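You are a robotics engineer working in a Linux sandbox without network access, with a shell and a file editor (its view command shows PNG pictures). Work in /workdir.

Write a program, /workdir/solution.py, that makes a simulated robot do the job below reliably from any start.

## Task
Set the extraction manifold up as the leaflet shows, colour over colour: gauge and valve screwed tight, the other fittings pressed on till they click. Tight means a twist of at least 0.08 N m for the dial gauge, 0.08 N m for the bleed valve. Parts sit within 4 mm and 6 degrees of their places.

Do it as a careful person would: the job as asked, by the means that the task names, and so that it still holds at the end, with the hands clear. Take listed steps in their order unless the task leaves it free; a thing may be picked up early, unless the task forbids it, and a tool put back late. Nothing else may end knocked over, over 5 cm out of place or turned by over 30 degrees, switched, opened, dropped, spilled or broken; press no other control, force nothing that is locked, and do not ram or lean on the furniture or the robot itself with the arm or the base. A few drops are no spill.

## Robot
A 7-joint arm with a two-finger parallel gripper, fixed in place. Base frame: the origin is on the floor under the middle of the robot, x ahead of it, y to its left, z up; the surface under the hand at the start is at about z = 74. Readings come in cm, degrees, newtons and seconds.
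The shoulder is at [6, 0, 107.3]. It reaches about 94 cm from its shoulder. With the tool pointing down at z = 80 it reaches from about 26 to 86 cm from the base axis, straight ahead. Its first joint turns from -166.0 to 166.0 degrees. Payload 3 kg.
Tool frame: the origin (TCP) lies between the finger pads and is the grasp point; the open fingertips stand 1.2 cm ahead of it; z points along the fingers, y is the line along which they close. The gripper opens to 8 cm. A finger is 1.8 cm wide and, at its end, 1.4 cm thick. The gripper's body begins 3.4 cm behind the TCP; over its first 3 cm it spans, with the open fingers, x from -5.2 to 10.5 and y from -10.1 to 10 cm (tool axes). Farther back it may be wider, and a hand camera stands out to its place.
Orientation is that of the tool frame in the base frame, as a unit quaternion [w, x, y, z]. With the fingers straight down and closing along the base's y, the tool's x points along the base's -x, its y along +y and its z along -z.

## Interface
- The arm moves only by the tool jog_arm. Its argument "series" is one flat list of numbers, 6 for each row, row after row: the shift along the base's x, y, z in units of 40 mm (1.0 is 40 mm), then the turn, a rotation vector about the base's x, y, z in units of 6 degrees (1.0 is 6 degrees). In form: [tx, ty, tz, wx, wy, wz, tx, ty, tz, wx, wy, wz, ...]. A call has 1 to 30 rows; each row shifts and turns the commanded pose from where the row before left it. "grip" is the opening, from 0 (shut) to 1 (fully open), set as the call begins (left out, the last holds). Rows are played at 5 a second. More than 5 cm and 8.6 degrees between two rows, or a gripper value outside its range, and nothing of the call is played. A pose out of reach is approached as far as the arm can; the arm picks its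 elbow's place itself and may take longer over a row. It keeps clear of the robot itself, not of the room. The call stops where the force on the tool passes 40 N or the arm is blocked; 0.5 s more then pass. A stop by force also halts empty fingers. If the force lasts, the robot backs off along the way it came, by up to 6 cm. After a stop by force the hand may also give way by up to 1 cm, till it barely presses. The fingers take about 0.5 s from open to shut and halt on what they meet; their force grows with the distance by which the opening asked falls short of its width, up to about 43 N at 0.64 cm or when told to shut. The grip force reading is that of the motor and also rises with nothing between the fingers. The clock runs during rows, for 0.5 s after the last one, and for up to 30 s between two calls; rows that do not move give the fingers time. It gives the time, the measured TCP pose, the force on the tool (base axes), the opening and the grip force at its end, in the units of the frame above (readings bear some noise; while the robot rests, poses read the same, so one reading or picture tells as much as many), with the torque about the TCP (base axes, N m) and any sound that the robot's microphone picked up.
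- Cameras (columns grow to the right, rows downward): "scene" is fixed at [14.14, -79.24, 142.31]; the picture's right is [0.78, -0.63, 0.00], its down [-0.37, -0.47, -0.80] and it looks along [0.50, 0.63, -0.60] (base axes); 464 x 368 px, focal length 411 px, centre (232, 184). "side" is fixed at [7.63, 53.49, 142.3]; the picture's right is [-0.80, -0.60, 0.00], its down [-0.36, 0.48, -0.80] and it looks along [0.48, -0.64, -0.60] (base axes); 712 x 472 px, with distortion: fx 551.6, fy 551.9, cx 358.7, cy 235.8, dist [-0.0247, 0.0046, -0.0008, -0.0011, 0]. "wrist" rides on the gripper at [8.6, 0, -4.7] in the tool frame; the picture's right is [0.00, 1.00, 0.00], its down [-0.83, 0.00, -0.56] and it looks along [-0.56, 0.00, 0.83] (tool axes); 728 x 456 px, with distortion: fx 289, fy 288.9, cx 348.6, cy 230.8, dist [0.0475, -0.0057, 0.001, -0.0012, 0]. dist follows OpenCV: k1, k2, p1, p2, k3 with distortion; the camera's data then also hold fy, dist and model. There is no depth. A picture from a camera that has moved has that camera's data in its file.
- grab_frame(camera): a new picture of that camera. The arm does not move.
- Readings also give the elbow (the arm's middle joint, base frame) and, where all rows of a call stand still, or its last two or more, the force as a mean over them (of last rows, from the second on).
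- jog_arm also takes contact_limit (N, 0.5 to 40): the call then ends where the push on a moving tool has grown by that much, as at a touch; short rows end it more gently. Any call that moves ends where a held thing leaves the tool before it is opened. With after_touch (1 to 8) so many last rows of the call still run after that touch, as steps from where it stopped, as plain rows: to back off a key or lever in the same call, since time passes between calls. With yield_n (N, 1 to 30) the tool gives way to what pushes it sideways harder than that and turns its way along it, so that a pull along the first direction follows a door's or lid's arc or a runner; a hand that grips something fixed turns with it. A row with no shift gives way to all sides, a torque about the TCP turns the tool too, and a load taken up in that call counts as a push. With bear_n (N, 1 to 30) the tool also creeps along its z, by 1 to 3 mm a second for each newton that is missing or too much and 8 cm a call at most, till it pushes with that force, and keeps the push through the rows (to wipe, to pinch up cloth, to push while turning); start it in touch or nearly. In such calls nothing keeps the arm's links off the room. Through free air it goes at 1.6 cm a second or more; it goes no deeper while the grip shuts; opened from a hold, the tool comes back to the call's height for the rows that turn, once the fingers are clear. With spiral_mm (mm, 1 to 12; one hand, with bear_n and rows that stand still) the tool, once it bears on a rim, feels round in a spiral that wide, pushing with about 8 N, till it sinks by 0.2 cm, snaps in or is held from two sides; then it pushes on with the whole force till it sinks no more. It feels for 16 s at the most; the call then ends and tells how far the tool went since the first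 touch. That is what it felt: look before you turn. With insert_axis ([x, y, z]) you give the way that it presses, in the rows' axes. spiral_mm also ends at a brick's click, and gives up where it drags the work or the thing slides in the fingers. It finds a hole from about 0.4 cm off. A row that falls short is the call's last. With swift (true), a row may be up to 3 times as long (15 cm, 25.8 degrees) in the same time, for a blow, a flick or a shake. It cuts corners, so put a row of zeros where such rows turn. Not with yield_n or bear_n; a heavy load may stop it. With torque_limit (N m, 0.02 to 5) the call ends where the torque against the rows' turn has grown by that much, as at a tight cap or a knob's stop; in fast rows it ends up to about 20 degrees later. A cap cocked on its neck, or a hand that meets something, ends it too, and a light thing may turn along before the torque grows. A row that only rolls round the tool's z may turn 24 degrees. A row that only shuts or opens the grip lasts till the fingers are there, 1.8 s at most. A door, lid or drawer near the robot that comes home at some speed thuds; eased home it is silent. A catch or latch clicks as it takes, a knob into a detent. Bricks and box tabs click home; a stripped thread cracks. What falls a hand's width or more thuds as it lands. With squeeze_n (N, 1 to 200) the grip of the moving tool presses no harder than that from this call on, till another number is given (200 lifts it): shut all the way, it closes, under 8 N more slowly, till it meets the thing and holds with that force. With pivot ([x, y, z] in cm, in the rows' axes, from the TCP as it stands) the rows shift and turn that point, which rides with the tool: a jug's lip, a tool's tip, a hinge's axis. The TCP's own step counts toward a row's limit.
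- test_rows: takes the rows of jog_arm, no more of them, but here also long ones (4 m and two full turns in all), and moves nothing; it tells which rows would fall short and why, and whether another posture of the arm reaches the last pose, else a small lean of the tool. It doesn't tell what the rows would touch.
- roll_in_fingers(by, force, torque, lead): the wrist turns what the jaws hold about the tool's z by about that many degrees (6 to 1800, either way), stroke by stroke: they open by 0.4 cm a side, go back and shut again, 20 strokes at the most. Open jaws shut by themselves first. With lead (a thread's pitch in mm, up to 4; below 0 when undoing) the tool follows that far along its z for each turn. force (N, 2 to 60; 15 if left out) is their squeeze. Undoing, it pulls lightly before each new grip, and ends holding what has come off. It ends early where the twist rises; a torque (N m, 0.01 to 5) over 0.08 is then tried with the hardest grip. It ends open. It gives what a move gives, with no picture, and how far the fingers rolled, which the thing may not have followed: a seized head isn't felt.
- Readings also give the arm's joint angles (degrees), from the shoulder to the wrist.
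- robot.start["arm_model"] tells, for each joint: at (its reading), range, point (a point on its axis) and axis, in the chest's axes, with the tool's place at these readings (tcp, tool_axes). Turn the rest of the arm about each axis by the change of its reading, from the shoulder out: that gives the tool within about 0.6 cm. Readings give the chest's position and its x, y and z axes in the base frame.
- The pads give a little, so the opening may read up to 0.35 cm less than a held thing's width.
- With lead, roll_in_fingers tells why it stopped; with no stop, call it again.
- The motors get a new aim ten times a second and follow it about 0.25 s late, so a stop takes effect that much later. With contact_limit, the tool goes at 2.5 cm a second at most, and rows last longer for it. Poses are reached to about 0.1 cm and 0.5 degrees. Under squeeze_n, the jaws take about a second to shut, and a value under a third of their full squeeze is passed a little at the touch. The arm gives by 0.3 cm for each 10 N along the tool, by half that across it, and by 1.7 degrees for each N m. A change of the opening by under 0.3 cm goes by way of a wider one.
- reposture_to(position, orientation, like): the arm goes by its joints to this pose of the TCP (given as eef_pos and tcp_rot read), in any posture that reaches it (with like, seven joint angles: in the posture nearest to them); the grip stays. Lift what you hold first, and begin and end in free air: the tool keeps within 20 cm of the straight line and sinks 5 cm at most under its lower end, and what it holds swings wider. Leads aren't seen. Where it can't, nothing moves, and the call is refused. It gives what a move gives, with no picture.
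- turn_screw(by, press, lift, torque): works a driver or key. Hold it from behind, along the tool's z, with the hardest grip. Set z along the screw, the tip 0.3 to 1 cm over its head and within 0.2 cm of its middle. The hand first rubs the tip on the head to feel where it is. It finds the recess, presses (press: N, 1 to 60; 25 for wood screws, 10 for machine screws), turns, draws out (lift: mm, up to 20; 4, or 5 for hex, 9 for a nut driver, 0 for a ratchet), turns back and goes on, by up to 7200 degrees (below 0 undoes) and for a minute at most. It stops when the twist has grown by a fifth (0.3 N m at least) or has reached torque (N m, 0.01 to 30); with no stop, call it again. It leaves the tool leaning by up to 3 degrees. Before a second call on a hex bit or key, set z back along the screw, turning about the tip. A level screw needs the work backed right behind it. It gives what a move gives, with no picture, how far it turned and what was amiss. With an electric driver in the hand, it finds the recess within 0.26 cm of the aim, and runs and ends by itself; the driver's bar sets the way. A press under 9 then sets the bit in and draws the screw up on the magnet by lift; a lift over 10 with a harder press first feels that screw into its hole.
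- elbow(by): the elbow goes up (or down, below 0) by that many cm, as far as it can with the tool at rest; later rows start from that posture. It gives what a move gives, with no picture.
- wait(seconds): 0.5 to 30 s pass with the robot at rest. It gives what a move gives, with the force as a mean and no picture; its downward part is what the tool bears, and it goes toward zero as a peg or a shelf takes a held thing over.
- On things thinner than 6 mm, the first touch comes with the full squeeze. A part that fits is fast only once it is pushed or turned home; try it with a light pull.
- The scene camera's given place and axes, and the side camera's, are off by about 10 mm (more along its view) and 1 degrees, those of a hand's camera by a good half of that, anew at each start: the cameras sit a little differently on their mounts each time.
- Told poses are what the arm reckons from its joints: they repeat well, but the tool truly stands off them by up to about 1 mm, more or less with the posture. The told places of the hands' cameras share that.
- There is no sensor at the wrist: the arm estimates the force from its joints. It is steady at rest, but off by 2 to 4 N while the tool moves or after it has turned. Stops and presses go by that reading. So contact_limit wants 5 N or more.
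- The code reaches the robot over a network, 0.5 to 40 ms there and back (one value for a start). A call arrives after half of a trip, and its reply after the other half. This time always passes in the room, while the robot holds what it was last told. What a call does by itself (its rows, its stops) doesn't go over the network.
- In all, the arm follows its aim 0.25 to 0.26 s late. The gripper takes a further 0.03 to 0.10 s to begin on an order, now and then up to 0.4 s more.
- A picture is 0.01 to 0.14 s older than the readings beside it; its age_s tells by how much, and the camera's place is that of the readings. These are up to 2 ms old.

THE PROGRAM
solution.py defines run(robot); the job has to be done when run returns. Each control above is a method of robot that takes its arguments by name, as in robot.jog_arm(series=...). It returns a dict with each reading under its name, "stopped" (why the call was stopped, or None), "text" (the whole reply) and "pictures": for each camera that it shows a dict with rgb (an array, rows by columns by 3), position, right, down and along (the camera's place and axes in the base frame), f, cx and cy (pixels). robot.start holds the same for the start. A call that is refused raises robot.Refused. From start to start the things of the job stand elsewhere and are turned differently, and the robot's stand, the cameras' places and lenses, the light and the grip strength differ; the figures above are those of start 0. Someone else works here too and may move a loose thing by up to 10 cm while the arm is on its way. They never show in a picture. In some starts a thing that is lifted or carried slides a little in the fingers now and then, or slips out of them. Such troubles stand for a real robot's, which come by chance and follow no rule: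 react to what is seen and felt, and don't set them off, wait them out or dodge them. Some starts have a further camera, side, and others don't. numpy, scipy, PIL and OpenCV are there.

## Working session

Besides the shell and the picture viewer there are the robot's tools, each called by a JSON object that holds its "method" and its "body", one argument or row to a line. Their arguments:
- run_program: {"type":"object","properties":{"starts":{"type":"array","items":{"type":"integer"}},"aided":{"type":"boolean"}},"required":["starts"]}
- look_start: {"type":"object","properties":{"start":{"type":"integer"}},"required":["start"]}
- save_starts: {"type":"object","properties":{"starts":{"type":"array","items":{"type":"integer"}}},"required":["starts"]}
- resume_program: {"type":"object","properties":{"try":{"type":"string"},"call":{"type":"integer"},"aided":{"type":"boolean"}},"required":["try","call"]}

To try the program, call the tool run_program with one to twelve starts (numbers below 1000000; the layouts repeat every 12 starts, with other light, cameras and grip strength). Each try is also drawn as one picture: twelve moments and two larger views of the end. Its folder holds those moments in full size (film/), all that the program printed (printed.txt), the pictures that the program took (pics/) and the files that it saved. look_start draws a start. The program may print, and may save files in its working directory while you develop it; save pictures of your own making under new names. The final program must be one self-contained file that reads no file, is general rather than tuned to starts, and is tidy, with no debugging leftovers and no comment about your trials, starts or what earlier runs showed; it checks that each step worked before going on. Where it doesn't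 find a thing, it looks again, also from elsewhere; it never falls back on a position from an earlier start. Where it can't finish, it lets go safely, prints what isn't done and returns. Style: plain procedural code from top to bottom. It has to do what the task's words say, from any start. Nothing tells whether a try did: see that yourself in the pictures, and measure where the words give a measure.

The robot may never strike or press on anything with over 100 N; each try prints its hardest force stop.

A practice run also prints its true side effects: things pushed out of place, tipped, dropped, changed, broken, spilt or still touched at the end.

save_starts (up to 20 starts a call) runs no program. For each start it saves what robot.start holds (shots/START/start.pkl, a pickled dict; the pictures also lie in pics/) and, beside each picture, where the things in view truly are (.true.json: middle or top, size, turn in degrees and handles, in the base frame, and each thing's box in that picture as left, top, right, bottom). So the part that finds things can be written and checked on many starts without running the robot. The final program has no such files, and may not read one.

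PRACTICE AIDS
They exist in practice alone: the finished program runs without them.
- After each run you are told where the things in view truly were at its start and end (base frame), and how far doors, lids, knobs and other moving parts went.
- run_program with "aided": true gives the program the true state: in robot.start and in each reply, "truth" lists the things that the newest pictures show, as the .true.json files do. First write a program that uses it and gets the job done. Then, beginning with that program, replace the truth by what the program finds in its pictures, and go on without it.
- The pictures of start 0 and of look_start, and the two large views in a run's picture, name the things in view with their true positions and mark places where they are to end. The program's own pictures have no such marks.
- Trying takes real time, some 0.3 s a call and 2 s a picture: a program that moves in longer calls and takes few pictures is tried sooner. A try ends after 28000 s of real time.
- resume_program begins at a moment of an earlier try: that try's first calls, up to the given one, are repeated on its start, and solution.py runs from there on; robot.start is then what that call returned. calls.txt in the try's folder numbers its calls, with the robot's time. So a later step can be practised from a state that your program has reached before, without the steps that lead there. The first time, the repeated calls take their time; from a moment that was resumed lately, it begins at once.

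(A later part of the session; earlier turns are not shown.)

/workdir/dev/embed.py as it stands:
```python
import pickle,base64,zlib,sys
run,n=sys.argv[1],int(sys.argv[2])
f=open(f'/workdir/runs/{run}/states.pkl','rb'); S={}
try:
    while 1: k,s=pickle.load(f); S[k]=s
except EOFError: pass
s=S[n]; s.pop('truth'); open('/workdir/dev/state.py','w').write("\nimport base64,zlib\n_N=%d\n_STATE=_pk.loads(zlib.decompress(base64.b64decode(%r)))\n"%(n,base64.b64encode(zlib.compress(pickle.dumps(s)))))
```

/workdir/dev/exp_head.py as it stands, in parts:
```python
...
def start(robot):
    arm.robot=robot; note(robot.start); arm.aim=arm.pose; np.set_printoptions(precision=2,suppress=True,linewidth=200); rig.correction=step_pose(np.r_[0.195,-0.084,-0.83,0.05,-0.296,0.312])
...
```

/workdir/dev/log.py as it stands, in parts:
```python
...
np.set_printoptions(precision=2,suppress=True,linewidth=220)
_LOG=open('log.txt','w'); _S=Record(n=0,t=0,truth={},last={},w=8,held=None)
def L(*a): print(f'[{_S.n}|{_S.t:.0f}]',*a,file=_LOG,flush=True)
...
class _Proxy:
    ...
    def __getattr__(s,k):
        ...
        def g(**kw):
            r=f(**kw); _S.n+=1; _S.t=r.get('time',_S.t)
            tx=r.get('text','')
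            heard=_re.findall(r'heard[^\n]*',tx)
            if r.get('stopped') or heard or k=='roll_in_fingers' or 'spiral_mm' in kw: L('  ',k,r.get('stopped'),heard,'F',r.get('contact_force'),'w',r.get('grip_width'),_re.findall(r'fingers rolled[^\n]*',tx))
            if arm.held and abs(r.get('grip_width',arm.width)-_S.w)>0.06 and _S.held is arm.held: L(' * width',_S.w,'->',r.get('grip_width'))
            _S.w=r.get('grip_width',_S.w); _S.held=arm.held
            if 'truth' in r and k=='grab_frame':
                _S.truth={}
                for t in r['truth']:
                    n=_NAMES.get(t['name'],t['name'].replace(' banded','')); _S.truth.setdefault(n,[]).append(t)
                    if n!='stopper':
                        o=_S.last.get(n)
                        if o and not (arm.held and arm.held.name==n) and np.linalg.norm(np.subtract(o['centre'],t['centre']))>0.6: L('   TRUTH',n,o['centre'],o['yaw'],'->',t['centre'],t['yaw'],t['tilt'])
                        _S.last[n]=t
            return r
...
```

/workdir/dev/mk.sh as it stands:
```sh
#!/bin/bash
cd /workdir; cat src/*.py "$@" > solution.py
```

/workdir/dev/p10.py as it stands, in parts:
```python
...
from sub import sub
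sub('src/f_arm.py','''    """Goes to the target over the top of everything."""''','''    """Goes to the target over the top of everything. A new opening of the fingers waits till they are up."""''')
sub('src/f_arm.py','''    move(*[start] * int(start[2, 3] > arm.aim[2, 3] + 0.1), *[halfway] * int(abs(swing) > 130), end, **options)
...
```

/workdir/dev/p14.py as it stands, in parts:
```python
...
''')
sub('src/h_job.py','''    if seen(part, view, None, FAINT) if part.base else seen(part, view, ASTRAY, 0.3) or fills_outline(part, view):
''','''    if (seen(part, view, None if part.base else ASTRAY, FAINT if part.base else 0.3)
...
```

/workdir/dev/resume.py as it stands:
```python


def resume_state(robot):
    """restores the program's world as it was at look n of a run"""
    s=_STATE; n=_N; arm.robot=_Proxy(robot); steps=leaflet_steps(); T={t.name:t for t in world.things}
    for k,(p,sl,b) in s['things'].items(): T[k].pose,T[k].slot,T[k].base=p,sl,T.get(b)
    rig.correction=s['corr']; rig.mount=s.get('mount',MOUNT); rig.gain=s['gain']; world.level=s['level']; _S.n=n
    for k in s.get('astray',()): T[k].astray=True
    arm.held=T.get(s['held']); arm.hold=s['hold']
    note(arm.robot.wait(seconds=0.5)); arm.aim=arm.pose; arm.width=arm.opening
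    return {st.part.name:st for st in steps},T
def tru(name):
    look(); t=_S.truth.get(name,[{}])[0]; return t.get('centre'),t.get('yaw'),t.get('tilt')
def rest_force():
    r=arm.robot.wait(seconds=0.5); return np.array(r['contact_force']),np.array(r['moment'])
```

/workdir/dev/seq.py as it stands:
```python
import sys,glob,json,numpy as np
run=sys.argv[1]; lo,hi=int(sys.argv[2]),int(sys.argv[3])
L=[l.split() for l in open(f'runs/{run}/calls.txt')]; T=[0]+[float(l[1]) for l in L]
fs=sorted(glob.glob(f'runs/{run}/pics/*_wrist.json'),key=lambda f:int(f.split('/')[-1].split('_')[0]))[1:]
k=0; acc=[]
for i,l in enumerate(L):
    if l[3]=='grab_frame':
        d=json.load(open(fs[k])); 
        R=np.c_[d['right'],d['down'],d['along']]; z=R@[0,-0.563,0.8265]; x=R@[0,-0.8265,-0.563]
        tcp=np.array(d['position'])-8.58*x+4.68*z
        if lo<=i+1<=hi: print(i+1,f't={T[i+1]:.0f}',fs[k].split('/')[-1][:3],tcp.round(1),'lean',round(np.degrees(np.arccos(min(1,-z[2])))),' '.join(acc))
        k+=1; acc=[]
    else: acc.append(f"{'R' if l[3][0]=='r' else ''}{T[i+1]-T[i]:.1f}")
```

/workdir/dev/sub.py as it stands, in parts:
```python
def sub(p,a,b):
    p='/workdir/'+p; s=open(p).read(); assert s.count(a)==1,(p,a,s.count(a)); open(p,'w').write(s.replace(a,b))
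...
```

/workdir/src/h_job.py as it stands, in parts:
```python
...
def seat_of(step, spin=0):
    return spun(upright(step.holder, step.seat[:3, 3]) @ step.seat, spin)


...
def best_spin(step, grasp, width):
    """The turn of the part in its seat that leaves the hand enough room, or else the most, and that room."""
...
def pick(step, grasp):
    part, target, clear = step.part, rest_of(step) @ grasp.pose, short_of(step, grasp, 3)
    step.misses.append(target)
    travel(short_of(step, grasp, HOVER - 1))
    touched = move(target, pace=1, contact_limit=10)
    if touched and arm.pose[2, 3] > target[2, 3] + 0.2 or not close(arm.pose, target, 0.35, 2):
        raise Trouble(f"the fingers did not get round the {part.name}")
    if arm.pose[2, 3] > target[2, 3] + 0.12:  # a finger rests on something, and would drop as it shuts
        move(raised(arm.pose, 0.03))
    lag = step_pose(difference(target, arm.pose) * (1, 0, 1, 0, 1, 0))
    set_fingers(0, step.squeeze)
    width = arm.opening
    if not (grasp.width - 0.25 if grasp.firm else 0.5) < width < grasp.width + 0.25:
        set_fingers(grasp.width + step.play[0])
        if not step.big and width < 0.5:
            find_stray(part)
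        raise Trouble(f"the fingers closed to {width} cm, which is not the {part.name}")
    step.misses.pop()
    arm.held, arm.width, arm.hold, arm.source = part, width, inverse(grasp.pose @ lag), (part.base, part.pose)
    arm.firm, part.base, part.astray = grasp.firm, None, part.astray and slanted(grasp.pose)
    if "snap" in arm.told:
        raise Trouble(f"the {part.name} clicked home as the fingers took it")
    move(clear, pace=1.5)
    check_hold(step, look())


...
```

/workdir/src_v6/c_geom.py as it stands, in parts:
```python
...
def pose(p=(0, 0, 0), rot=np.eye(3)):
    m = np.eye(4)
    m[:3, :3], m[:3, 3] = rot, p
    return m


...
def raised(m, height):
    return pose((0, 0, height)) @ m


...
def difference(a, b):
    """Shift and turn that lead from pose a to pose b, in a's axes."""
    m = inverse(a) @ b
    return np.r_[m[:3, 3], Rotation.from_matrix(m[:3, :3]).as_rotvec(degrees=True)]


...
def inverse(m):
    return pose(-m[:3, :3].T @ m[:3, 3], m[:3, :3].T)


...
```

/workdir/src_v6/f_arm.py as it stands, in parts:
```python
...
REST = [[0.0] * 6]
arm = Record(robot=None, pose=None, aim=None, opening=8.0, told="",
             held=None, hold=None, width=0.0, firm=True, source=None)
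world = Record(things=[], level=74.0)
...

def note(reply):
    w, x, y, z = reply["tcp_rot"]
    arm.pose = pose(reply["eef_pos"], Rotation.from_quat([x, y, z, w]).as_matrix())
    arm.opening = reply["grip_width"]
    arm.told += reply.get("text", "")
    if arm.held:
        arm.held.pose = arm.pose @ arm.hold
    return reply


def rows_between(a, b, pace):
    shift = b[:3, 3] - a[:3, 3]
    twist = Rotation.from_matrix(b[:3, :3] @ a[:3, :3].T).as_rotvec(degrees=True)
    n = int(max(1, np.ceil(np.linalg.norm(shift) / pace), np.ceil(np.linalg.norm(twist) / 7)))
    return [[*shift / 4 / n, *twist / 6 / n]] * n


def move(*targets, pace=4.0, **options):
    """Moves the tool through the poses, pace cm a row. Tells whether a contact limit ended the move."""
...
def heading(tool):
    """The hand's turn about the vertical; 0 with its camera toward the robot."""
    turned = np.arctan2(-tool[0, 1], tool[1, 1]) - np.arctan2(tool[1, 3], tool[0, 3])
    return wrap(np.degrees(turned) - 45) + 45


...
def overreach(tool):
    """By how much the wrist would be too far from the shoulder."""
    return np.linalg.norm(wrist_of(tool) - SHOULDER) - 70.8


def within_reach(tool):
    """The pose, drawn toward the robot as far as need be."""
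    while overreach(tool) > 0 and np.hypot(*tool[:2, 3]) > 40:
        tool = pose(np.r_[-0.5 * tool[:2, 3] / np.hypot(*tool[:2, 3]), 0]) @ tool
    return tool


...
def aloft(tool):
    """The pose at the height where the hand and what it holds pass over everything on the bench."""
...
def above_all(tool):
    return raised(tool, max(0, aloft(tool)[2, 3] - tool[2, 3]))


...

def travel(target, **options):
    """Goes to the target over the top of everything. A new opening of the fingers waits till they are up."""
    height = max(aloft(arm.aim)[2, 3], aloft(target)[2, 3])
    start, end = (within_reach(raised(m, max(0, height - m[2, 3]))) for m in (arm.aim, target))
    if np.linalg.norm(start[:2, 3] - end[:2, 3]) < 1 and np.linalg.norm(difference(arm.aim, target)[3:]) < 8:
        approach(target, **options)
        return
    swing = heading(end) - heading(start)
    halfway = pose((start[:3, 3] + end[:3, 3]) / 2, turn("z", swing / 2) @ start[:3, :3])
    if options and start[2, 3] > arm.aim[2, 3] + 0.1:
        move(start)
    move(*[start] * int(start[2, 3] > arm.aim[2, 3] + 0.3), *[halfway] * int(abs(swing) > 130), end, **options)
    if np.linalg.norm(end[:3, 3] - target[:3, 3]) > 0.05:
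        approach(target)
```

```bash
cd /workdir && cat > dev/x.py <<'EOF'

_note=note
def note(r):
    if r.get('text'): print(r['text'][:330].replace('\n',' | '),'...',r.get('joint angles',r.get('joint_angles')),r.get('elbow'),r['eef_pos'],round(overreach(pose(r['eef_pos'],DOWN)),1))
    return _note(r)
def run(robot):
    print(list(robot.start))
    St,T=resume_state(robot); step=St['yellow cartridge']
    move(raised(arm.aim, 5), pace=2.5)
    spin=best_spin(step, inverse(arm.hold), arm.width)[0]
    above=aloft(seat_of(step, spin) @ inverse(arm.hold)); print(above[:3,3],aloft(arm.aim)[:3,3],within_reach(aloft(arm.aim))[:3,3])
    rows=rows_between(arm.aim,within_reach(aloft(arm.aim)),4)
    print(robot.test_rows(series=np.ravel(rows).tolist())['text'])
    travel(above)
    travel(above)
    print(robot.start['arm_model'])
EOF
python3 dev/embed.py 049_start2008 399; dev/mk.sh dev/log.py dev/state.py dev/resume.py dev/x.py
```

```text
(no output)
```

{"method": "resume_program", "body": {
  "try": "049_start2008",
  "call": 399
}}

```text
start 2008: the program ran to its end; ended at 770 s after 5 calls; force stops 0; side effects: spe cartridge yellow is still touched; picture: runs/050_start2008/film.png
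truly, at the start (base frame, cm): manifold tank middle [56.8, -9.4, 79.7], turned -70.0 degrees; collection rack middle [68.5, 17.8, 78.9], turned -93.0 degrees; tank gasket middle [52.9, 16.8, 74.5], turned -73.0 degrees; manifold lid middle [69.6, -37.5, 77.0], turned -117.0 degrees; red banded tube middle [86.1, 16.2, 78.9], turned -77.0 degrees; yellow banded tube middle [84.1, 24.8, 78.9], turned -77.0 degrees; green banded tube middle [87.1, 11.9, 78.9], turned -77.0 degrees; blue banded tube middle [85.1, 20.5, 78.9], turned -77.0 degrees; dial gauge middle [54.9, -29.9, 77.1], turned -103.0 degrees; bleed valve middle [53.1, -37.5, 76.9], turned -103.0 degrees; hose nipple middle [52.1, -41.8, 77.4], turned -103.0 degrees; port stopper middle [45.8, -44.8, 76.5], turned -103.0 degrees; port stopper middle [51.1, -46.1, 76.5], turned -103.0 degrees; red stopcock middle [48.5, -31.9, 77.2], turned -103.0 degrees; yellow stopcock middle [46.4, -40.5, 77.2], turned -103.0 degrees; green stopcock middle [49.5, -27.6, 77.2], turned -103.0 degrees
truly, at the end (base frame, cm): manifold tank middle [56.8, -9.4, 79.7], turned -70.0 degrees; collection rack middle [56.8, -9.3, 79.9], turned -70.0 degrees; tank gasket middle [56.8, -9.5, 85.3], turned -70.0 degrees; manifold lid middle [56.8, -9.5, 86.3], turned -70.0 degrees; red banded tube middle [53.3, -5.5, 79.7], turned -71.0 degrees; yellow banded tube middle [54.4, -8.4, 79.7], turned -70.0 degrees; green banded tube middle [55.5, -11.4, 79.7], turned -71.0 degrees; blue banded tube middle [56.6, -14.4, 79.7], turned -70.0 degrees; dial gauge middle [57.0, -1.8, 89.0], turned -152.0 degrees; bleed valve middle [60.5, -11.7, 88.8], turned 174.0 degrees; hose nipple middle [62.2, -16.4, 89.3], turned -71.0 degrees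; port stopper middle [52.2, -2.6, 88.4], turned -160.0 degrees; port stopper middle [57.6, -17.7, 88.4], turned -70.0 degrees; red stopcock middle [52.9, -5.8, 89.1], turned -70.0 degrees; yellow stopcock middle [53.9, -8.8, 89.1], turned -70.0 degrees; green stopcock middle [55.0, -11.8, 89.1], turned -71.0 degrees
-81.0, -109.9, 59.5, -71.9, 77.7, -16.5] | elbow: [38.49, -2.99, 109.51] | chest position: [0.0, 0.01, 107 ... [161.0, -81.0, -109.9, 59.5, -71.9, 77.7, -16.5] [38.49, -2.99, 109.51] [80.68, 19.0, 83.23] -2.5
time: 767.6 | eef_pos: [80.65, 18.94, 88.23] | tcp_rot: [0.001, -0.45, 0.893, 0.0] | contact_force: [1.0, 0.0, -0.8] | moment: [0.09, 0.21, -0.07] | grip_width: 1.43 | grasp_force: 31.2 | joint angles: [160.3, -77.3, -107.8, 60.1, -70.0, 81.4, -16.7] | elbow: [38.19, -3.17, 111.79] | joints allow a turn about the tool's z of: [130.0, -190.0] | ches ... [160.3, -77.3, -107.8, 60.1, -70.0, 81.4, -16.7] [38.19, -3.17, 111.79] [80.65, 18.94, 88.23] -2.6
[ 54.39  -8.7  105.48] [ 80.67  18.98 105.48] [ 80.67  18.98 105.48]
would fall short: row 5 (row 5: joint 1 at its end (1 is at the shoulder); short by 3.2 cm and 0.0 degrees; another posture of the arm reaches the last pose)
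time: 769.4 | eef_pos: [80.61, 19.01, 102.29] | tcp_rot: [0.0, -0.45, 0.893, -0.001] | contact_force: [0.3, -0.2, -1.2] | moment: [0.1, 0.13, -0.14] | grip_width: 1.43 | grasp_force: 31.1 | joint angles: [163.9, -74.7, -91.7, 49.6, -77.2, 98.5, -19.3] | elbow: [37.59, -0.48, 115.41] | out of reach, approached as far as the arm can: row 5 (row 5:  ... [163.9, -74.7, -91.7, 49.6, -77.2, 98.5, -19.3] [37.59, -0.48, 115.41] [80.61, 19.01, 102.29] -0.8
time: 770.1 | eef_pos: [80.61, 18.85, 102.91] | tcp_rot: [0.001, -0.45, 0.893, 0.0] | contact_force: [-0.6, -1.3, -2.0] | moment: [0.33, 0.07, -0.04] | grip_width: 1.43 | grasp_force: 31.1 | joint angles: [164.1, -74.2, -91.6, 49.0, -77.0, 99.0, -19.6] | elbow: [37.6, -0.4, 115.71] | out of reach, approached as far as the arm can: row 1 (row 1: j ... [164.1, -74.2, -91.6, 49.0, -77.0, 99.0, -19.6] [37.6, -0.4, 115.71] [80.61, 18.85, 102.91] -0.7
{'at': [1.82, -29.73, -45.36, 130.66, -21.7, 72.41, -32.64], 'range': [[-164.0, 164.0], [-99.0, 99.0], [-164.0, 164.0], [6.0, 174.0], [-164.0, 164.0], [-33.0, 179.0], [-209.0, 119.0]], 'point': [[6.0, 0.0, 0.0], [6.0, 0.0, 0.0], [-9.66, -0.5, 27.44], [-4.44, -6.2, 30.32], [26.68, -29.78, 26.05], [26.68, -29.78, 26.05], [34.1, -34.53, 15.35]], 'axis': [[0.0, 0.0, 1.0], [-0.0318, 0.9995, 0.0], [-0.4956, -0.0157, 0.8684], [0.5953, 0.7219, 0.3528], [0.8027, -0.5145, -0.3015], [0.5397, 0.8418, 0.0003], [0.0008, -0.0002, -1.0]], 'slides': [False, False, False, False, False, False, False], 'tcp': [34.1, -34.53, 5.35], 'tool_axes': [[-1.0, 0.0005, -0.0008], [0.0005, 1.0, -0.0002], [0.0008, -0.0002, -1.0]]}
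```

```bash
cd /workdir && python3 dev/seq.py 049_start2009 125 150 | cut -c1-120; grep -E "^\[(12[89]|13[0-9]|14[0-9])\|" runs/049_start2009/log.txt | cut -c1-260; sed -n '133,141p' runs/049_start2009/calls.txt
```

```text
129 t=188 155 [57.1 -9.3 88.3] lean 7 1.2 2.9 0.9 1.3
132 t=193 158 [ 53.4 -10.   98.9] lean 0 1.0 3.3
134 t=195 160 [39.7 12.9 89. ] lean 1 2.5
136 t=200 163 [39.7 12.8 80.2] lean 0 4.4
141 t=207 168 [ 53.5 -10.   98.9] lean 0 1.2 1.9 1.6 2.4
143 t=213 171 [39.8 12.8 89. ] lean 0 6.0
145 t=216 173 [ 40.   6. 104.] lean 0 3.6
147 t=221 175 [36.2 20.5 89.1] lean 0 4.3
149 t=225 178 [36.2 20.4 80.3] lean 0 4.4
[129|188]    in_place fit yellow tube 0.30 d [ 0.01  0.    0.02 -0.36  0.29 -0.  ] 
[129|188]    in_place 
[129|188] mount gasket
[132|193]    stays fit rack 1.00 d [ 0.07 -0.02  0.01 -0.06 -0.01 -0.03] 
[134|195]    stays fit gasket 1.00 d [0.09 0.03 0.09 0.04 0.05 0.03] 
[136|200]    stays fit gasket 1.00 d [ 0.02 -0.03  0.01  0.01  0.01  0.09] 
[138|203]    jog_arm stopped in row 5: the force on the tool passed its limit at 40 N (the readings are from after the stop); the commanded pose is now the measured one [] F [-0.7, 0.3, -0.3] w 3.38 []
[138|203]  ! pick gasket the fingers did not get round the gasket
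[141|207]    stays fit rack 1.00 d [ 0.01  0.   -0.   -0.05 -0.    0.04] 
[143|213]    stays fit gasket 0.00 d [0. 0. 0. 0. 0. 0.] 
[143|213] search_bench gasket
[145|216]    search_ben fit gasket 0.95 d [ 0.02  0.17  0.01 -0.03  0.05 -0.21] 
[145|216]    search_ben fit gasket 0.12 d [-0.08 -0.06 -0.02 -0.01  0.   -0.23] 
[145|216]    search_ben fit gasket 0.83 d [-0.78 -0.01 -0.02 -0.01  0.01 -0.21] 
[147|221]    stays fit gasket 1.00 d [ 0.07 -0.02  0.03  0.02  0.02 -0.03] 
[149|225]    stays fit gasket 1.00 d [-0.   -0.03  0.03  0.    0.01  0.12] 
133 195.2 s jog_arm
134 195.2 s grab_frame
135 199.6 s jog_arm
136 199.7 s grab_frame
137 200.9 s jog_arm
138 202.8 s jog_arm
139 204.4 s jog_arm
140 206.8 s jog_arm
141 206.8 s grab_frame
```

```bash
cd /workdir && cat > solution.py <<'EOF'
def run(robot):
    print(robot.start['text'][:600])
    r=robot.grab_frame(camera='wrist')
    print([(t['name'],t['centre'],t['yaw']) for t in r.get('truth',[]) if 'gasket' in t['name']])
EOF
```

```text
(no output)
```

{"method": "resume_program", "body": {
  "try": "049_start2009",
  "call": 137,
  "aided": true
}}

```text
start 2009: the program ran to its end; ended at 201 s after 1 calls; force stops 0; side effects: none; picture: runs/051_start2009/film.png
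truly, at the start (base frame, cm): manifold tank middle [58.1, -11.5, 79.7], turned -109.0 degrees; collection rack middle [69.1, 16.0, 78.9], turned -100.0 degrees; tank gasket middle [44.4, 15.9, 74.5], turned -84.0 degrees; manifold lid middle [71.4, -38.7, 77.0], turned -92.0 degrees; red banded tube middle [86.0, 13.3, 78.9], turned -77.0 degrees; yellow banded tube middle [84.0, 21.8, 78.9], turned -77.0 degrees; green banded tube middle [87.0, 9.0, 78.9], turned -77.0 degrees; blue banded tube middle [85.0, 17.6, 78.9], turned -77.0 degrees; dial gauge middle [58.3, -31.2, 77.1], turned -111.0 degrees; bleed valve middle [55.5, -38.5, 76.9], turned -111.0 degrees; hose nipple middle [53.9, -42.6, 77.4], turned -111.0 degrees; port stopper middle [47.2, -44.7, 76.5], turned -111.0 degrees; port stopper middle [52.3, -46.7, 76.5], turned -111.0 degrees; red stopcock middle [51.7, -32.3, 77.2], turned -111.0 degrees; yellow stopcock middle [48.5, -40.5, 77.2], turned -111.0 degrees; green stopcock middle [53.3, -28.2, 77.2], turned -111.0 degrees
truly, at the end (base frame, cm): manifold tank middle [58.2, -11.5, 79.7], turned -109.0 degrees; collection rack middle [58.3, -11.4, 79.9], turned -109.0 degrees; tank gasket middle [44.4, 15.9, 74.5], turned -84.0 degrees; manifold lid middle [71.4, -38.7, 77.0], turned -92.0 degrees; red banded tube middle [58.0, -6.3, 79.7], turned -109.0 degrees; yellow banded tube middle [57.0, -9.3, 79.7], turned -109.0 degrees; green banded tube middle [55.9, -12.2, 79.7], turned -127.0 degrees; blue banded tube middle [54.9, -15.3, 79.7], turned -110.0 degrees; dial gauge middle [58.3, -31.2, 77.1], turned -111.0 degrees; bleed valve middle [55.5, -38.5, 76.9], turned -111.0 degrees; hose nipple middle [53.9, -42.6, 77.4], turned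 -111.0 degrees; port stopper middle [47.2, -44.7, 76.5], turned -111.0 degrees; port stopper middle [52.3, -46.7, 76.5], turned -111.0 degrees; red stopcock middle [51.7, -32.3, 77.2], turned -111.0 degrees; yellow stopcock middle [48.5, -40.5, 77.2], turned -111.0 degrees; green stopcock middle [53.3, -28.2, 77.2], turned -111.0 degrees
time: 200.9
eef_pos: [39.66, 12.84, 79.24]
tcp_rot: [0.001, 0.744, -0.668, 0.002]
contact_force: [1.8, -2.1, 0.3]
moment: [0.26, 0.18, -0.1]
grip_width: 3.38
grasp_force: 0.0
joint angles: [12.7, 10.6, 5.9, 161.6, -9.8, 7.9, -68.0]
elbow: [19.4, 3.9, 136.78]
joints allow a turn about the tool's z of: [240.0, -180.0]
chest position: [0.01, 0.0, 107.3]
chest axes: [[1.0, 0.0, 0.0], [0.0, 1.0, 0.0], [0.0, 0.0, 1.0]]
[('tank gasket', [44.4, 15.9, 74.5], -84.0)]
```

{"method": "resume_program", "body": {
  "try": "049_start2009",
  "call": 138,
  "aided": true
}}

```text
start 2009: the program ran to its end; ended at 203 s after 1 calls; force stops 1, the hardest at 40 N; side effects: none; picture: runs/052_start2009/film.png
truly, at the start (base frame, cm): manifold tank middle [58.1, -11.5, 79.7], turned -109.0 degrees; collection rack middle [69.1, 16.0, 78.9], turned -100.0 degrees; tank gasket middle [44.4, 15.9, 74.5], turned -84.0 degrees; manifold lid middle [71.4, -38.7, 77.0], turned -92.0 degrees; red banded tube middle [86.0, 13.3, 78.9], turned -77.0 degrees; yellow banded tube middle [84.0, 21.8, 78.9], turned -77.0 degrees; green banded tube middle [87.0, 9.0, 78.9], turned -77.0 degrees; blue banded tube middle [85.0, 17.6, 78.9], turned -77.0 degrees; dial gauge middle [58.3, -31.2, 77.1], turned -111.0 degrees; bleed valve middle [55.5, -38.5, 76.9], turned -111.0 degrees; hose nipple middle [53.9, -42.6, 77.4],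 turned -111.0 degrees; port stopper middle [47.2, -44.7, 76.5], turned -111.0 degrees; port stopper middle [52.3, -46.7, 76.5], turned -111.0 degrees; red stopcock middle [51.7, -32.3, 77.2], turned -111.0 degrees; yellow stopcock middle [48.5, -40.5, 77.2], turned -111.0 degrees; green stopcock middle [53.3, -28.2, 77.2], turned -111.0 degrees
truly, at the end (base frame, cm): manifold tank middle [58.2, -11.5, 79.7], turned -109.0 degrees; collection rack middle [58.3, -11.4, 79.9], turned -109.0 degrees; tank gasket middle [40.9, 23.5, 74.5], turned -84.0 degrees; manifold lid middle [71.4, -38.7, 77.0], turned -92.0 degrees; red banded tube middle [58.0, -6.3, 79.7], turned -109.0 degrees; yellow banded tube middle [57.0, -9.3, 79.7], turned -109.0 degrees; green banded tube middle [55.9, -12.2, 79.7], turned -127.0 degrees; blue banded tube middle [54.9, -15.3, 79.7], turned -110.0 degrees; dial gauge middle [58.3, -31.2, 77.1], turned -111.0 degrees; bleed valve middle [55.5, -38.5, 76.9], turned -111.0 degrees; hose nipple middle [53.9, -42.6, 77.4], turned -111.0 degrees; port stopper middle [47.2, -44.7, 76.5], turned -111.0 degrees; port stopper middle [52.3, -46.7, 76.5], turned -111.0 degrees; red stopcock middle [51.7, -32.3, 77.2], turned -111.0 degrees; yellow stopcock middle [48.5, -40.5, 77.2], turned -111.0 degrees; green stopcock middle [53.3, -28.2, 77.2], turned -111.0 degrees
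time: 202.8
eef_pos: [39.65, 12.81, 76.34]
tcp_rot: [0.001, 0.744, -0.668, 0.002]
contact_force: [-0.7, 0.3, -0.3]
moment: [-0.06, 0.05, 0.13]
grip_width: 3.38
grasp_force: 0.0
joint angles: [16.5, 17.4, 1.3, 159.9, -13.1, 2.8, -65.3]
elbow: [22.5, 5.1, 134.98]
joints allow a turn about the tool's z of: [240.0, -180.0]
chest position: [0.01, 0.0, 107.3]
chest axes: [[1.0, 0.0, 0.0001], [0.0, 1.0, 0.0], [-0.0001, 0.0, 1.0]]
stops so far: 1, the hardest at 40 N
stopped in row 5: the force on the tool passed its limit at 40 N (the readings are from after the stop); the commanded pose is now the m
[('tank gasket', [40.9, 23.5, 74.5], -84.0)]
```

```bash
cd /workdir && python3 dev/seq.py 049_start2005 80 165 | cut -c1-120; grep -E "^\[(8[3-9]|9[0-9]|10[0-9]|11[0-9])\|" runs/049_start2005/log.txt | cut -c1-260
```

```text
80 t=124 098 [ 52.2 -13.   88.9] lean 0 3.7
85 t=130 104 [ 52.2 -12.9  88.4] lean 0 1.2 3.0 0.9 1.3
88 t=135 107 [84.9 18.2 89.3] lean 7 1.2 3.2
90 t=137 110 [84.9 18.3 87.8] lean 7 1.7
95 t=143 115 [85.1 18.3 89.5] lean 7 1.7 2.3 1.3 1.4
97 t=145 118 [85.3 18.4 87.5] lean 7 2.1
102 t=151 123 [85.3 18.4 89.2] lean 7 1.7 1.4 1.3 1.3
104 t=153 126 [85.2 18.4 87.3] lean 7 2.1
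109 t=159 131 [85.4 18.5 89.4] lean 14 1.5 1.4 1.3 1.9
111 t=161 134 [85.5 18.5 87.3] lean 14 2.1
116 t=168 139 [85.4 18.5 85.8] lean 14 1.6 2.1 1.6 1.1
119 t=173 143 [ 52.  -16.1  96.1] lean 14 1.1 4.0
121 t=177 145 [ 51.9 -16.1  88.9] lean 14 3.7
126 t=183 151 [ 52.  -16.2  88.3] lean 14 1.2 2.9 0.9 1.3
129 t=187 154 [85.1 22.2 89.3] lean 14 1.1 3.3
132 t=189 157 [85.2 22.1 89.2] lean 14 1.1 0.7
138 t=194 164 [85.5 22.4 89.4] lean 14 1.2 0.8 0.7 1.1 0.9
140 t=196 166 [85.6 22.4 87.7] lean 14 1.6
145 t=201 171 [85.8 22.6 89.3] lean 14 1.6 1.4 1.3 1.3
147 t=203 174 [85.7 22.6 87.2] lean 14 2.0
152 t=208 179 [85.8 23.  89.4] lean 21 1.2 1.1 1.1 1.9
154 t=211 181 [85.8 23.  87.2] lean 21 2.1
159 t=217 187 [85.9 22.9 85.8] lean 21 1.5 2.1 1.6 1.1
162 t=222 190 [52.5 -9.7 96.2] lean 21 1.2 3.7
164 t=226 192 [52.4 -9.5 89.1] lean 21 3.7
[85|130]    in_place fit green tube 0.60 d [ 0.    0.    0.07 -0.25  0.26 -0.  ] 
[85|130]    in_place 
[85|130] mount blue tube
[88|135]    still_ther fit blue tube 0.72 d [ 0.01 -0.04 -0.   -0.22 -0.19 -0.  ] 
[90|137]    still_ther fit blue tube 0.80 d [ 0.01 -0.03 -0.   -0.22 -0.02 -0.  ] 
[92|141]  ! pick blue tube the fingers did not get round the blue tube
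[95|143]    still_ther fit blue tube 0.70 d [-0.01 -0.03 -0.01 -0.31  0.21  0.01] 
[97|145]    still_ther fit blue tube 0.82 d [ 0.02  0.04 -0.    0.3  -0.25 -0.  ] 
[99|148]  ! pick blue tube the fingers did not get round the blue tube
[102|151]    still_ther fit blue tube 0.58 d [-0.02 -0.01  0.    0.05  0.19  0.  ] 
[104|153]    still_ther fit blue tube 0.78 d [ 0.    0.01  0.   -0.01 -0.02 -0.  ] 
[106|156]  ! pick blue tube the fingers did not get round the blue tube
[109|159]    still_ther fit blue tube 0.78 d [-0.01 -0.01 -0.   -0.08  0.04 -0.  ] 
[111|161]    still_ther fit blue tube 0.88 d [-0.01  0.02  0.01  0.07  0.08 -0.  ] 
[116|168]    g fit blue tube 0.76 d [ 0.02 -0.11  0.06 -0.95 -0.    0.  ] 
[116|168]    picked w 1.57  heading -17 slant 14 lean 14 room 0.49 [0. 0.]
[119|173]    stays fit rack 0.96 d [-0.   -0.07 -0.06  0.05 -0.    0.03] 
```

```bash
cd /workdir && python3 - <<'EOF'
import sys; sys.path.insert(0,'dev')
from sub import sub
sub('dev/log.py',"""            tx=r.get('text','')
""","""            tx=r.get('text','')
            if 'eef_pos' in r:
                j=r.get('joint angles',r.get('joint_angles')); _S.j=j
                print(_S.n,k,*r['eef_pos'],round(heading(pose(r['eef_pos'],Rotation.from_quat(np.roll(r['tcp_rot'],-1)).as_matrix()))),'|',*j,'|',*r['elbow'],'SHORT' if 'out of reach' in tx else '',file=_JOINTS,flush=True)
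                if 'out of reach' in tx: L(' * short',_re.findall(r'out of reach[^\\n]*',tx)[0][50:170],j)
""")
sub('dev/log.py',"_LOG=open(","_JOINTS=open('joints.txt','w'); _LOG=open(")
sub('src/h_job.py',"touched = move(target, pace=1, contact_limit=10)","touched = move(target, pace=0.35, contact_limit=10)")
EOF
dev/mk.sh dev/log.py
```

```text
(no output)
```

{"method": "run_program", "body": {
  "starts": [2005,2008]
}}

```text
start 2005: the program ran to its end; ended at 952 s after 515 calls; force stops 0; side effects: none; picture: runs/053_start2005/film.png
truly, at the start (base frame, cm): manifold tank middle [54.4, -11.4, 79.7], turned -95.0 degrees; collection rack middle [69.3, 13.5, 78.9], turned -90.0 degrees; tank gasket middle [47.6, 17.5, 74.5], turned -102.0 degrees; manifold lid middle [69.1, -39.1, 77.0], turned -96.0 degrees; red banded tube middle [85.1, 14.2, 78.9], turned -95.0 degrees; yellow banded tube middle [85.9, 23.0, 78.9], turned -95.0 degrees; green banded tube middle [84.7, 9.8, 78.9], turned -95.0 degrees; blue banded tube middle [85.5, 18.6, 78.9], turned -95.0 degrees; dial gauge middle [58.0, -30.1, 77.1], turned -101.0 degrees; bleed valve middle [56.5, -37.8, 76.9], turned -101.0 degrees; hose nipple middle [55.7, -42.1, 77.4], turned -101.0 degrees; port stopper middle [49.5, -45.4, 76.5], turned -101.0 degrees; port stopper middle [54.8, -46.4, 76.5], turned -101.0 degrees; red stopcock middle [51.6, -32.4, 77.2], turned -101.0 degrees; yellow stopcock middle [49.9, -41.0, 77.2], turned -101.0 degrees; green stopcock middle [52.4, -28.1, 77.2], turned -101.0 degrees
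truly, at the end (base frame, cm): manifold tank middle [54.4, -11.4, 79.7], turned -95.0 degrees; collection rack middle [54.4, -11.3, 79.9], turned -95.0 degrees; tank gasket middle [54.4, -11.4, 85.3], turned -95.0 degrees; manifold lid middle [54.5, -11.4, 86.3], turned -95.0 degrees; red banded tube middle [52.8, -6.4, 79.7], turned -95.0 degrees; yellow banded tube middle [52.5, -9.6, 79.7], turned -95.0 degrees; green banded tube middle [52.3, -12.7, 79.7], turned -95.0 degrees; blue banded tube middle [52.0, -16.0, 79.7], turned -114.0 degrees; dial gauge middle [58.0, -4.4, 89.0], turned -178.0 degrees; bleed valve middle [57.0, -15.0, 88.8], turned -89.0 degrees; hose nipple middle [56.5, -20.0, 89.3], turned -95.0 degrees; port stopper middle [53.3, -3.2, 88.4], turned 175.0 degrees; port stopper middle [51.8, -19.1, 88.4], turned -96.0 degrees; red stopcock middle [52.6, -6.3, 89.1], turned -95.0 degrees; yellow stopcock middle [52.3, -9.5, 89.1], turned -96.0 degrees; green stopcock middle [52.0, -12.7, 89.1], turned -96.0 degrees
Trouble: the fingers did not get round the blue tube.
Trouble: the fingers did not get round the blue tube.
Trouble: the fingers did not get round the blue tube.
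Trouble: the fingers did not get round the blue tube.
Trouble: the fingers did not get round the yellow tube.
Trouble: the fingers did not get round the yellow tube.
Trouble: the fingers did not get round the yellow tube.
Trouble: the fingers did not get round the gasket.

start 2008: the program ran to its end; ended at 882 s after 462 calls; force stops 0; side effects: none; picture: runs/053_start2008/film.png
truly, at the start (base frame, cm): manifold tank middle [56.8, -9.4, 79.7], turned -70.0 degrees; collection rack middle [68.5, 17.8, 78.9], turned -93.0 degrees; tank gasket middle [52.9, 16.8, 74.5], turned -73.0 degrees; manifold lid middle [69.6, -37.5, 77.0], turned -117.0 degrees; red banded tube middle [86.1, 16.2, 78.9], turned -77.0 degrees; yellow banded tube middle [84.1, 24.8, 78.9], turned -77.0 degrees; green banded tube middle [87.1, 11.9, 78.9], turned -77.0 degrees; blue banded tube middle [85.1, 20.5, 78.9], turned -77.0 degrees; dial gauge middle [54.9, -29.9, 77.1], turned -103.0 degrees; bleed valve middle [53.1, -37.5, 76.9], turned -103.0 degrees; hose nipple middle [52.1, -41.8, 77.4], turned -103.0 degrees; port stopper middle [45.8, -44.8, 76.5], turned -103.0 degrees; port stopper middle [51.1, -46.1, 76.5], turned -103.0 degrees; red stopcock middle [48.5, -31.9, 77.2], turned -103.0 degrees; yellow stopcock middle [46.4, -40.5, 77.2], turned -103.0 degrees; green stopcock middle [49.5, -27.6, 77.2], turned -103.0 degrees
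truly, at the end (base frame, cm): manifold tank middle [56.8, -9.4, 79.7], turned -70.0 degrees; collection rack middle [56.8, -9.4, 79.9], turned -70.0 degrees; tank gasket middle [56.8, -9.4, 85.3], turned -70.0 degrees; manifold lid middle [56.8, -9.5, 86.3], turned -71.0 degrees; red banded tube middle [53.4, -5.6, 79.7], turned -71.0 degrees; yellow banded tube middle [54.5, -8.6, 79.7], turned -70.0 degrees; green banded tube middle [55.5, -11.5, 79.7], turned -72.0 degrees; blue banded tube middle [56.6, -14.5, 79.7], turned -72.0 degrees; dial gauge middle [57.1, -1.8, 89.0], turned 93.0 degrees; bleed valve middle [60.6, -11.8, 88.8], turned -70.0 degrees; hose nipple middle [62.3, -16.5, 89.3], turned -71.0 degrees; port stopper middle [52.3, -2.6, 88.4], turned -161.0 degrees; port stopper middle [57.6, -17.7, 88.4], turned -70.0 degrees; red stopcock middle [53.0, -5.8, 89.1], turned -70.0 degrees; yellow stopcock middle [54.0, -8.8, 89.1], turned -70.0 degrees; green stopcock middle [55.1, -11.8, 89.1], turned -70.0 degrees
```

```bash
cd /workdir && grep grab_frame runs/053_start2005/joints.txt | awk '{printf "%s [%.0f %.0f %.0f] h%s | %.0f %.0f %.0f %.0f %.0f %.0f %.0f | elb %.0f %.0f %.0f\n",$1,$3,$4,$5,$6,$8,$9,$10,$11,$12,$13,$14,$16,$17,$18}' | awk 'NR<42 || NR%4==0' ; python3 dev/ev.py 053_start2005 200 8; grep -c SHORT runs/053*/joints.txt
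```

```text
[87|138] * short w 12 (row 12: joint 1 at its end (1 is at the shoulder); short by 0.6 cm and 0.0 degrees) [163.9, -88.5, -89.8, 49.7, -93.2, 85.7, 38.3] <blue tube>
[89|140] * short w 1 (row 1: joint 1 at its end (1 is at the shoulder); short by 0.5 cm and 0.0 degrees) [163.6, -89.5, -90.7, 50.1, -93.9, 84.2, 39.1] <blue tube>
[92|144] ! pick blue tube the fingers did not get round the blue tube <blue tube>
[99|153] * short w 9 (row 9: joint 1 at its end (1 is at the shoulder); short by 0.3 cm and 0.0 degrees) [164.2, -93.3, -90.8, 48.1, -93.9, 80.7, 17.4] <blue tube>
[99|153] ! pick blue tube the fingers did not get round the blue tube <blue tube>
[103|157] * short w 1 (row 1: joint 1 at its end (1 is at the shoulder); short by 0.3 cm and 0.0 degrees) [163.7, -90.8, -88.1, 48.0, -91.6, 83.7, -3.2] <blue tube>
[106|162] ! pick blue tube the fingers did not get round the blue tube <blue tube>
[113|172] ! pick blue tube the fingers did not get round the blue tube <blue tube>
..27 lines
runs/053_start2005/joints.txt:14
runs/053_start2008/joints.txt:3
```

```bash
cd /workdir && cat > dev/jt.sh <<'EOF'
awk -v lo=$2 -v hi=$3 -v st=$4 '$1>=lo && $1<=hi && NR%st==0 {printf "%s [%.0f %.0f %.0f] h%s | %.0f %.0f %.0f %.0f %.0f %.0f %.0f | elb %.0f %.0f %.0f %s\n",$1,$3,$4,$5,$6,$8,$9,$10,$11,$12,$13,$14,$16,$17,$18,$19}' runs/$1/joints.txt
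EOF
bash dev/jt.sh 053_start2005 0 95 2; echo; bash dev/jt.sh 053_start2005 96 600 14; echo;  bash dev/jt.sh 053_start2008 0 600 12
```

```text
3 [61 -39 95] h26 | -2 37 -40 94 27 59 -44 | elb 30 -6 129 
7 [57 -38 90] h28 | -10 25 -28 118 51 28 -71 | elb 25 -7 133 
11 [67 -38 91] h124 | -6 40 -28 95 0 38 -121 | elb 31 -6 127 
15 [62 -24 105] h21 | 6 13 -31 107 8 62 -28 | elb 21 -3 136 
19 [40 6 104] h-8 | 24 -36 -14 156 -10 59 18 | elb -4 -7 138 
23 [49 -11 99] h97 | 37 -17 -51 143 -17 49 -86 | elb 7 -8 139 
27 [71 14 87] h79 | 40 38 -32 101 26 48 -94 | elb 28 13 128 
30 [71 13 83] h79 | 39 43 -30 100 29 45 -96 | elb 29 14 126 
32 [71 14 86] h79 | 40 40 -32 101 27 47 -94 | elb 28 13 127 
35 [56 -12 97] h97 | 39 2 -52 133 2 45 -99 | elb 15 -1 139 
38 [56 -11 95] h97 | 38 6 -51 134 6 42 -102 | elb 17 0 138 
41 [56 -12 84] h97 | 30 24 -40 134 30 31 -119 | elb 25 5 134 
43 [56 -11 88] h97 | 34 17 -46 135 21 35 -113 | elb 22 3 136 
46 [85 14 89] h-14 | 33 64 -41 58 39 63 1 | elb 35 12 116 
50 [85 14 86] h-14 | 32 66 -40 58 39 61 1 | elb 36 12 114 
52 [85 14 83] h-14 | 31 69 -38 57 39 58 1 | elb 36 12 113 
55 [85 14 91] h-14 | 33 63 -42 58 39 65 1 | elb 35 12 116 
58 [53 -6 89] h2 | 103 -10 -114 147 -21 23 12 | elb 15 -7 138 
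61 [53 -6 84] h2 | 119 -19 -133 145 -42 19 27 | elb 19 -11 135 
63 [53 -7 89] h2 | 105 -11 -117 147 -24 23 14 | elb 16 -8 138 
66 [85 10 89] h-12 | 164 -74 -122 47 -56 80 28 | elb 38 -2 112 
69 [85 10 87] h-12 | 164 -75 -122 47 -57 78 28 | elb 38 -2 111 
72 [85 10 83] h-12 | 164 -78 -123 47 -58 75 28 | elb 39 -2 109 
74 [85 10 86] h-12 | 163 -76 -122 48 -57 77 28 | elb 38 -2 111 
77 [52 -13 96] h9 | 75 -52 -84 135 -57 67 29 | elb 8 -26 128 
81 [52 -13 88] h9 | 81 -52 -98 136 -66 59 33 | elb 10 -27 126 
83 [52 -13 84] h9 | 86 -54 -105 135 -72 56 36 | elb 12 -27 124 
86 [52 -13 89] h9 | 80 -51 -96 136 -65 60 32 | elb 10 -26 126 
89 [85 18 88] h-17 | 164 -90 -91 50 -94 84 39 | elb 39 -1 108 SHORT
92 [85 18 83] h-17 | 164 -94 -90 50 -98 82 39 | elb 39 -1 105 
94 [85 18 90] h3 | 164 -88 -90 48 -91 84 17 | elb 39 -1 108 

106 [85 18 84] h23 | 164 -94 -90 48 -92 80 -3 | elb 39 -1 105 
125 [85 19 91] h3 | 157 -82 -99 61 -84 73 23 | elb 38 -5 110 
145 [86 22 88] h-5 | 164 -90 -92 54 -96 76 29 | elb 39 -1 107 SHORT
164 [86 23 86] h-20 | 163 -87 -101 59 -98 68 51 | elb 39 -2 107 
185 [42 16 89] h58 | 106 -71 -87 150 -77 75 -4 | elb 22 -26 118 
205 [49 -13 87] h100 | -4 5 -12 148 8 24 -108 | elb 17 -3 138 
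224 [55 -11 94] h96 | 2 4 -15 135 2 41 -99 | elb 16 -2 138 
240 [58 -30 93] h107 | -15 19 -16 115 7 46 -114 | elb 23 -7 134 
260 [56 -38 95] h23 | 0 28 -41 107 23 54 -41 | elb 26 -5 132 
280 [56 -42 95] h27 | -9 30 -36 102 22 55 -43 | elb 27 -8 131 
300 [56 -20 95] h14 | 13 10 -35 128 8 45 -22 | elb 19 -2 137 
319 [53 -3 94] h-2 | 11 -1 -15 142 -1 40 2 | elb 14 -1 139 
339 [52 -19 89] h15 | 1 9 -24 138 6 34 -22 | elb 18 -3 137 
360 [52 -6 90] h92 | 2 3 -9 144 1 33 -94 | elb 16 -1 138 
381 [52 -10 90] h95 | -3 3 -8 143 0 34 -97 | elb 16 -2 138 
401 [52 -13 91] h98 | -9 3 -8 140 12 38 -111 | elb 16 -3 138 
420 [51 -16 97] h102 | -10 -3 -10 138 -0 45 -104 | elb 12 -2 139 
441 [80 10 88] h28 | 10 47 -3 75 2 58 -28 | elb 35 4 123 
460 [81 19 83] h22 | 14 58 0 64 -0 59 -21 | elb 36 7 117 
480 [81 23 80] h-21 | 18 66 -2 54 2 61 21 | elb 37 10 113 
500 [80 14 80] h-15 | 15 58 -6 68 6 54 13 | elb 36 7 117 

23 [52 -11 99] h122 | 25 -8 -38 138 -6 48 -118 | elb 10 -4 139 
41 [58 -9 84] h119 | 21 23 -29 131 22 31 -135 | elb 25 3 134 
58 [54 -6 89] h26 | 48 8 -51 147 39 19 -58 | elb 17 3 138 
75 [87 12 91] h6 | 29 61 -37 60 40 55 -21 | elb 35 11 117 
92 [85 20 83] h0 | 31 73 -36 47 39 62 -11 | elb 36 12 110 
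109 [84 25 87] h-3 | 40 66 -40 60 43 53 -12 | elb 33 16 115 
126 [55 -9 89] h28 | 101 -14 -116 146 -17 16 -21 | elb 15 -10 137 
143 [53 -14 87] h125 | 86 -37 -107 137 -52 43 -92 | elb 12 -21 131 
159 [71 -38 79] h91 | 121 -69 -134 69 -50 62 -73 | elb 27 -24 113 
173 [58 -9 89] h119 | 98 -37 -108 129 -49 50 -86 | elb 17 -20 131 
189 [57 -2 95] h22 | 103 -15 -105 133 -20 44 -8 | elb 16 -8 137 
206 [53 -38 82] h22 | 89 -52 -124 111 -57 51 9 | elb 12 -28 123 
224 [52 -42 82] h26 | 87 -55 -123 106 -59 54 5 | elb 11 -29 122 
240 [62 -17 95] h34 | 96 -45 -104 115 -51 64 -4 | elb 17 -23 128 
257 [52 -3 89] h22 | 93 -31 -99 141 -46 44 10 | elb 15 -17 134 
274 [58 -18 91] h37 | 90 -41 -106 124 -50 55 -5 | elb 14 -22 130 
290 [49 -32 81] h110 | 75 -58 -112 124 -72 56 -70 | elb 6 -29 121 
309 [47 -41 82] h118 | 72 -60 -114 116 -69 58 -81 | elb 4 -30 120 
326 [54 -9 95] h119 | 82 -48 -88 133 -56 64 -81 | elb 11 -24 129 
344 [55 -12 90] h122 | 87 -49 -98 131 -60 60 -83 | elb 13 -25 127 
361 [56 -15 92] h124 | 86 -48 -98 128 -58 61 -88 | elb 12 -25 128 
378 [83 10 83] h46 | 160 -73 -126 58 -55 72 -26 | elb 38 -4 112 
396 [81 19 84] h40 | 161 -84 -105 58 -77 81 -16 | elb 38 -3 109 
414 [54 -9 96] h119 | 86 -80 -80 130 -76 90 -72 | elb 12 -31 114 
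430 [56 -12 106] h121 | 30 -6 -43 126 -2 60 -122 | elb 11 -4 139 
447 [82 14 80] h4 | 31 67 -35 61 37 62 -18 | elb 36 12 113 
```

```bash
cd /workdir && cat > dev/p15.py <<'EOF'
import sys; sys.path.insert(0,'dev')
from sub import sub
sub('src/f_arm.py','''arm = Record(robot=None, pose=None, aim=None, opening=8.0, told="",
''','''arm = Record(robot=None, pose=None, aim=None, opening=8.0, joints=None, told="",
''')
sub('src/f_arm.py','''    w, x, y, z = reply["tcp_rot"]
    arm.pose = pose(reply["eef_pos"], Rotation.from_quat([x, y, z, w]).as_matrix())
    arm.opening = reply["grip_width"]
''','''    arm.pose, arm.opening, arm.joints = told_pose(reply), reply["grip_width"], reply["joint angles"]
''')
sub('src/f_arm.py','''def note(reply):
''','''def told_pose(reply):
    w, x, y, z = reply["tcp_rot"]
    return pose(reply["eef_pos"], Rotation.from_quat([x, y, z, w]).as_matrix())


def note(reply):
''')
sub('src/f_arm.py','''def travel(target, **options):
    """Goes to the target over the top of everything. A new opening of the fingers waits till they are up."""
    height = max(aloft(arm.aim)[2, 3], aloft(target)[2, 3])
    start, end = (within_reach(raised(m, max(0, height - m[2, 3]))) for m in (arm.aim, target))
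    if np.linalg.norm(start[:2, 3] - end[:2, 3]) < 1 and np.linalg.norm(difference(arm.aim, target)[3:]) < 8:
''','''def travel(target, **options):
    """Goes to the target over the top of everything. A new opening of the fingers waits till they are up."""
    height = max(aloft(arm.aim)[2, 3], aloft(target)[2, 3])
    start, end = (within_reach(raised(m, max(0, height - m[2, 3]))) for m in (arm.aim, target))
    if np.linalg.norm(start[:2, 3] - end[:2, 3]) < 1 and np.linalg.norm(difference(arm.aim, target)[3:]) < 8:
''')
s=open('src/f_arm.py').read().rstrip('\n')
s+='''


def untwist():
    """The arm picks its own posture, and where its upper arm stands upright the shoulder may turn half round.
    Stretching out from there, it would meet the end of its range. So it goes back to its first posture."""
    if abs(arm.joints[2]) > 65:
        first = arm.robot.start
        spot = raised(above_all(told_pose(first)), 5)
        travel(spot)
        try:
            note(arm.robot.reposture_to(position=spot[:3, 3].tolist(), orientation=list(first["tcp_rot"]),
                                        like=list(first["joint angles"])))
        except arm.robot.Refused:
            note(arm.robot.elbow(by=30))
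        arm.aim = arm.pose


'''
open('src/f_arm.py','w').write(s)
EOF
python3 - <<'EOF'
import pickle; print(list(pickle.load(open('/workdir/shots/0/start.pkl','rb'))))
EOF
head -c 300 runs/050_start2008/printed.txt; tail -c 50 src/f_arm.py | od -c | tail -3; head -c 20 src/g_look.py | od -c | head -2
```

```text
['stopped', 'text', 'time', 'eef_pos', 'tcp_rot', 'contact_force', 'moment', 'grip_width', 'grasp_force', 'joint angles', 'elbow', 'chest position', 'chest axes', 'pictures', 'arm_model']
['stopped', 'text', 'time', 'eef_pos', 'tcp_rot', 'contact_force', 'moment', 'grip_width', 'grasp_force', 'joint angles', 'elbow', 'chest position', 'chest axes', 'taken', 'pictures', 'arm_model']
time: 766.5 | eef_pos: [80.68, 19.0, 83.23] | tcp_rot: [0.001, -0.45, 0.893, 0.0] | contact_force: [0.80000040   p   p   r   o   a   c   h   (   t   a   r   g   e   t   )  \n
0000060  \n  \n
0000062
0000000   #       -   -   -   -   -   -   -   -   -   -   -   -   -   -
0000020   -   -   -   -
```

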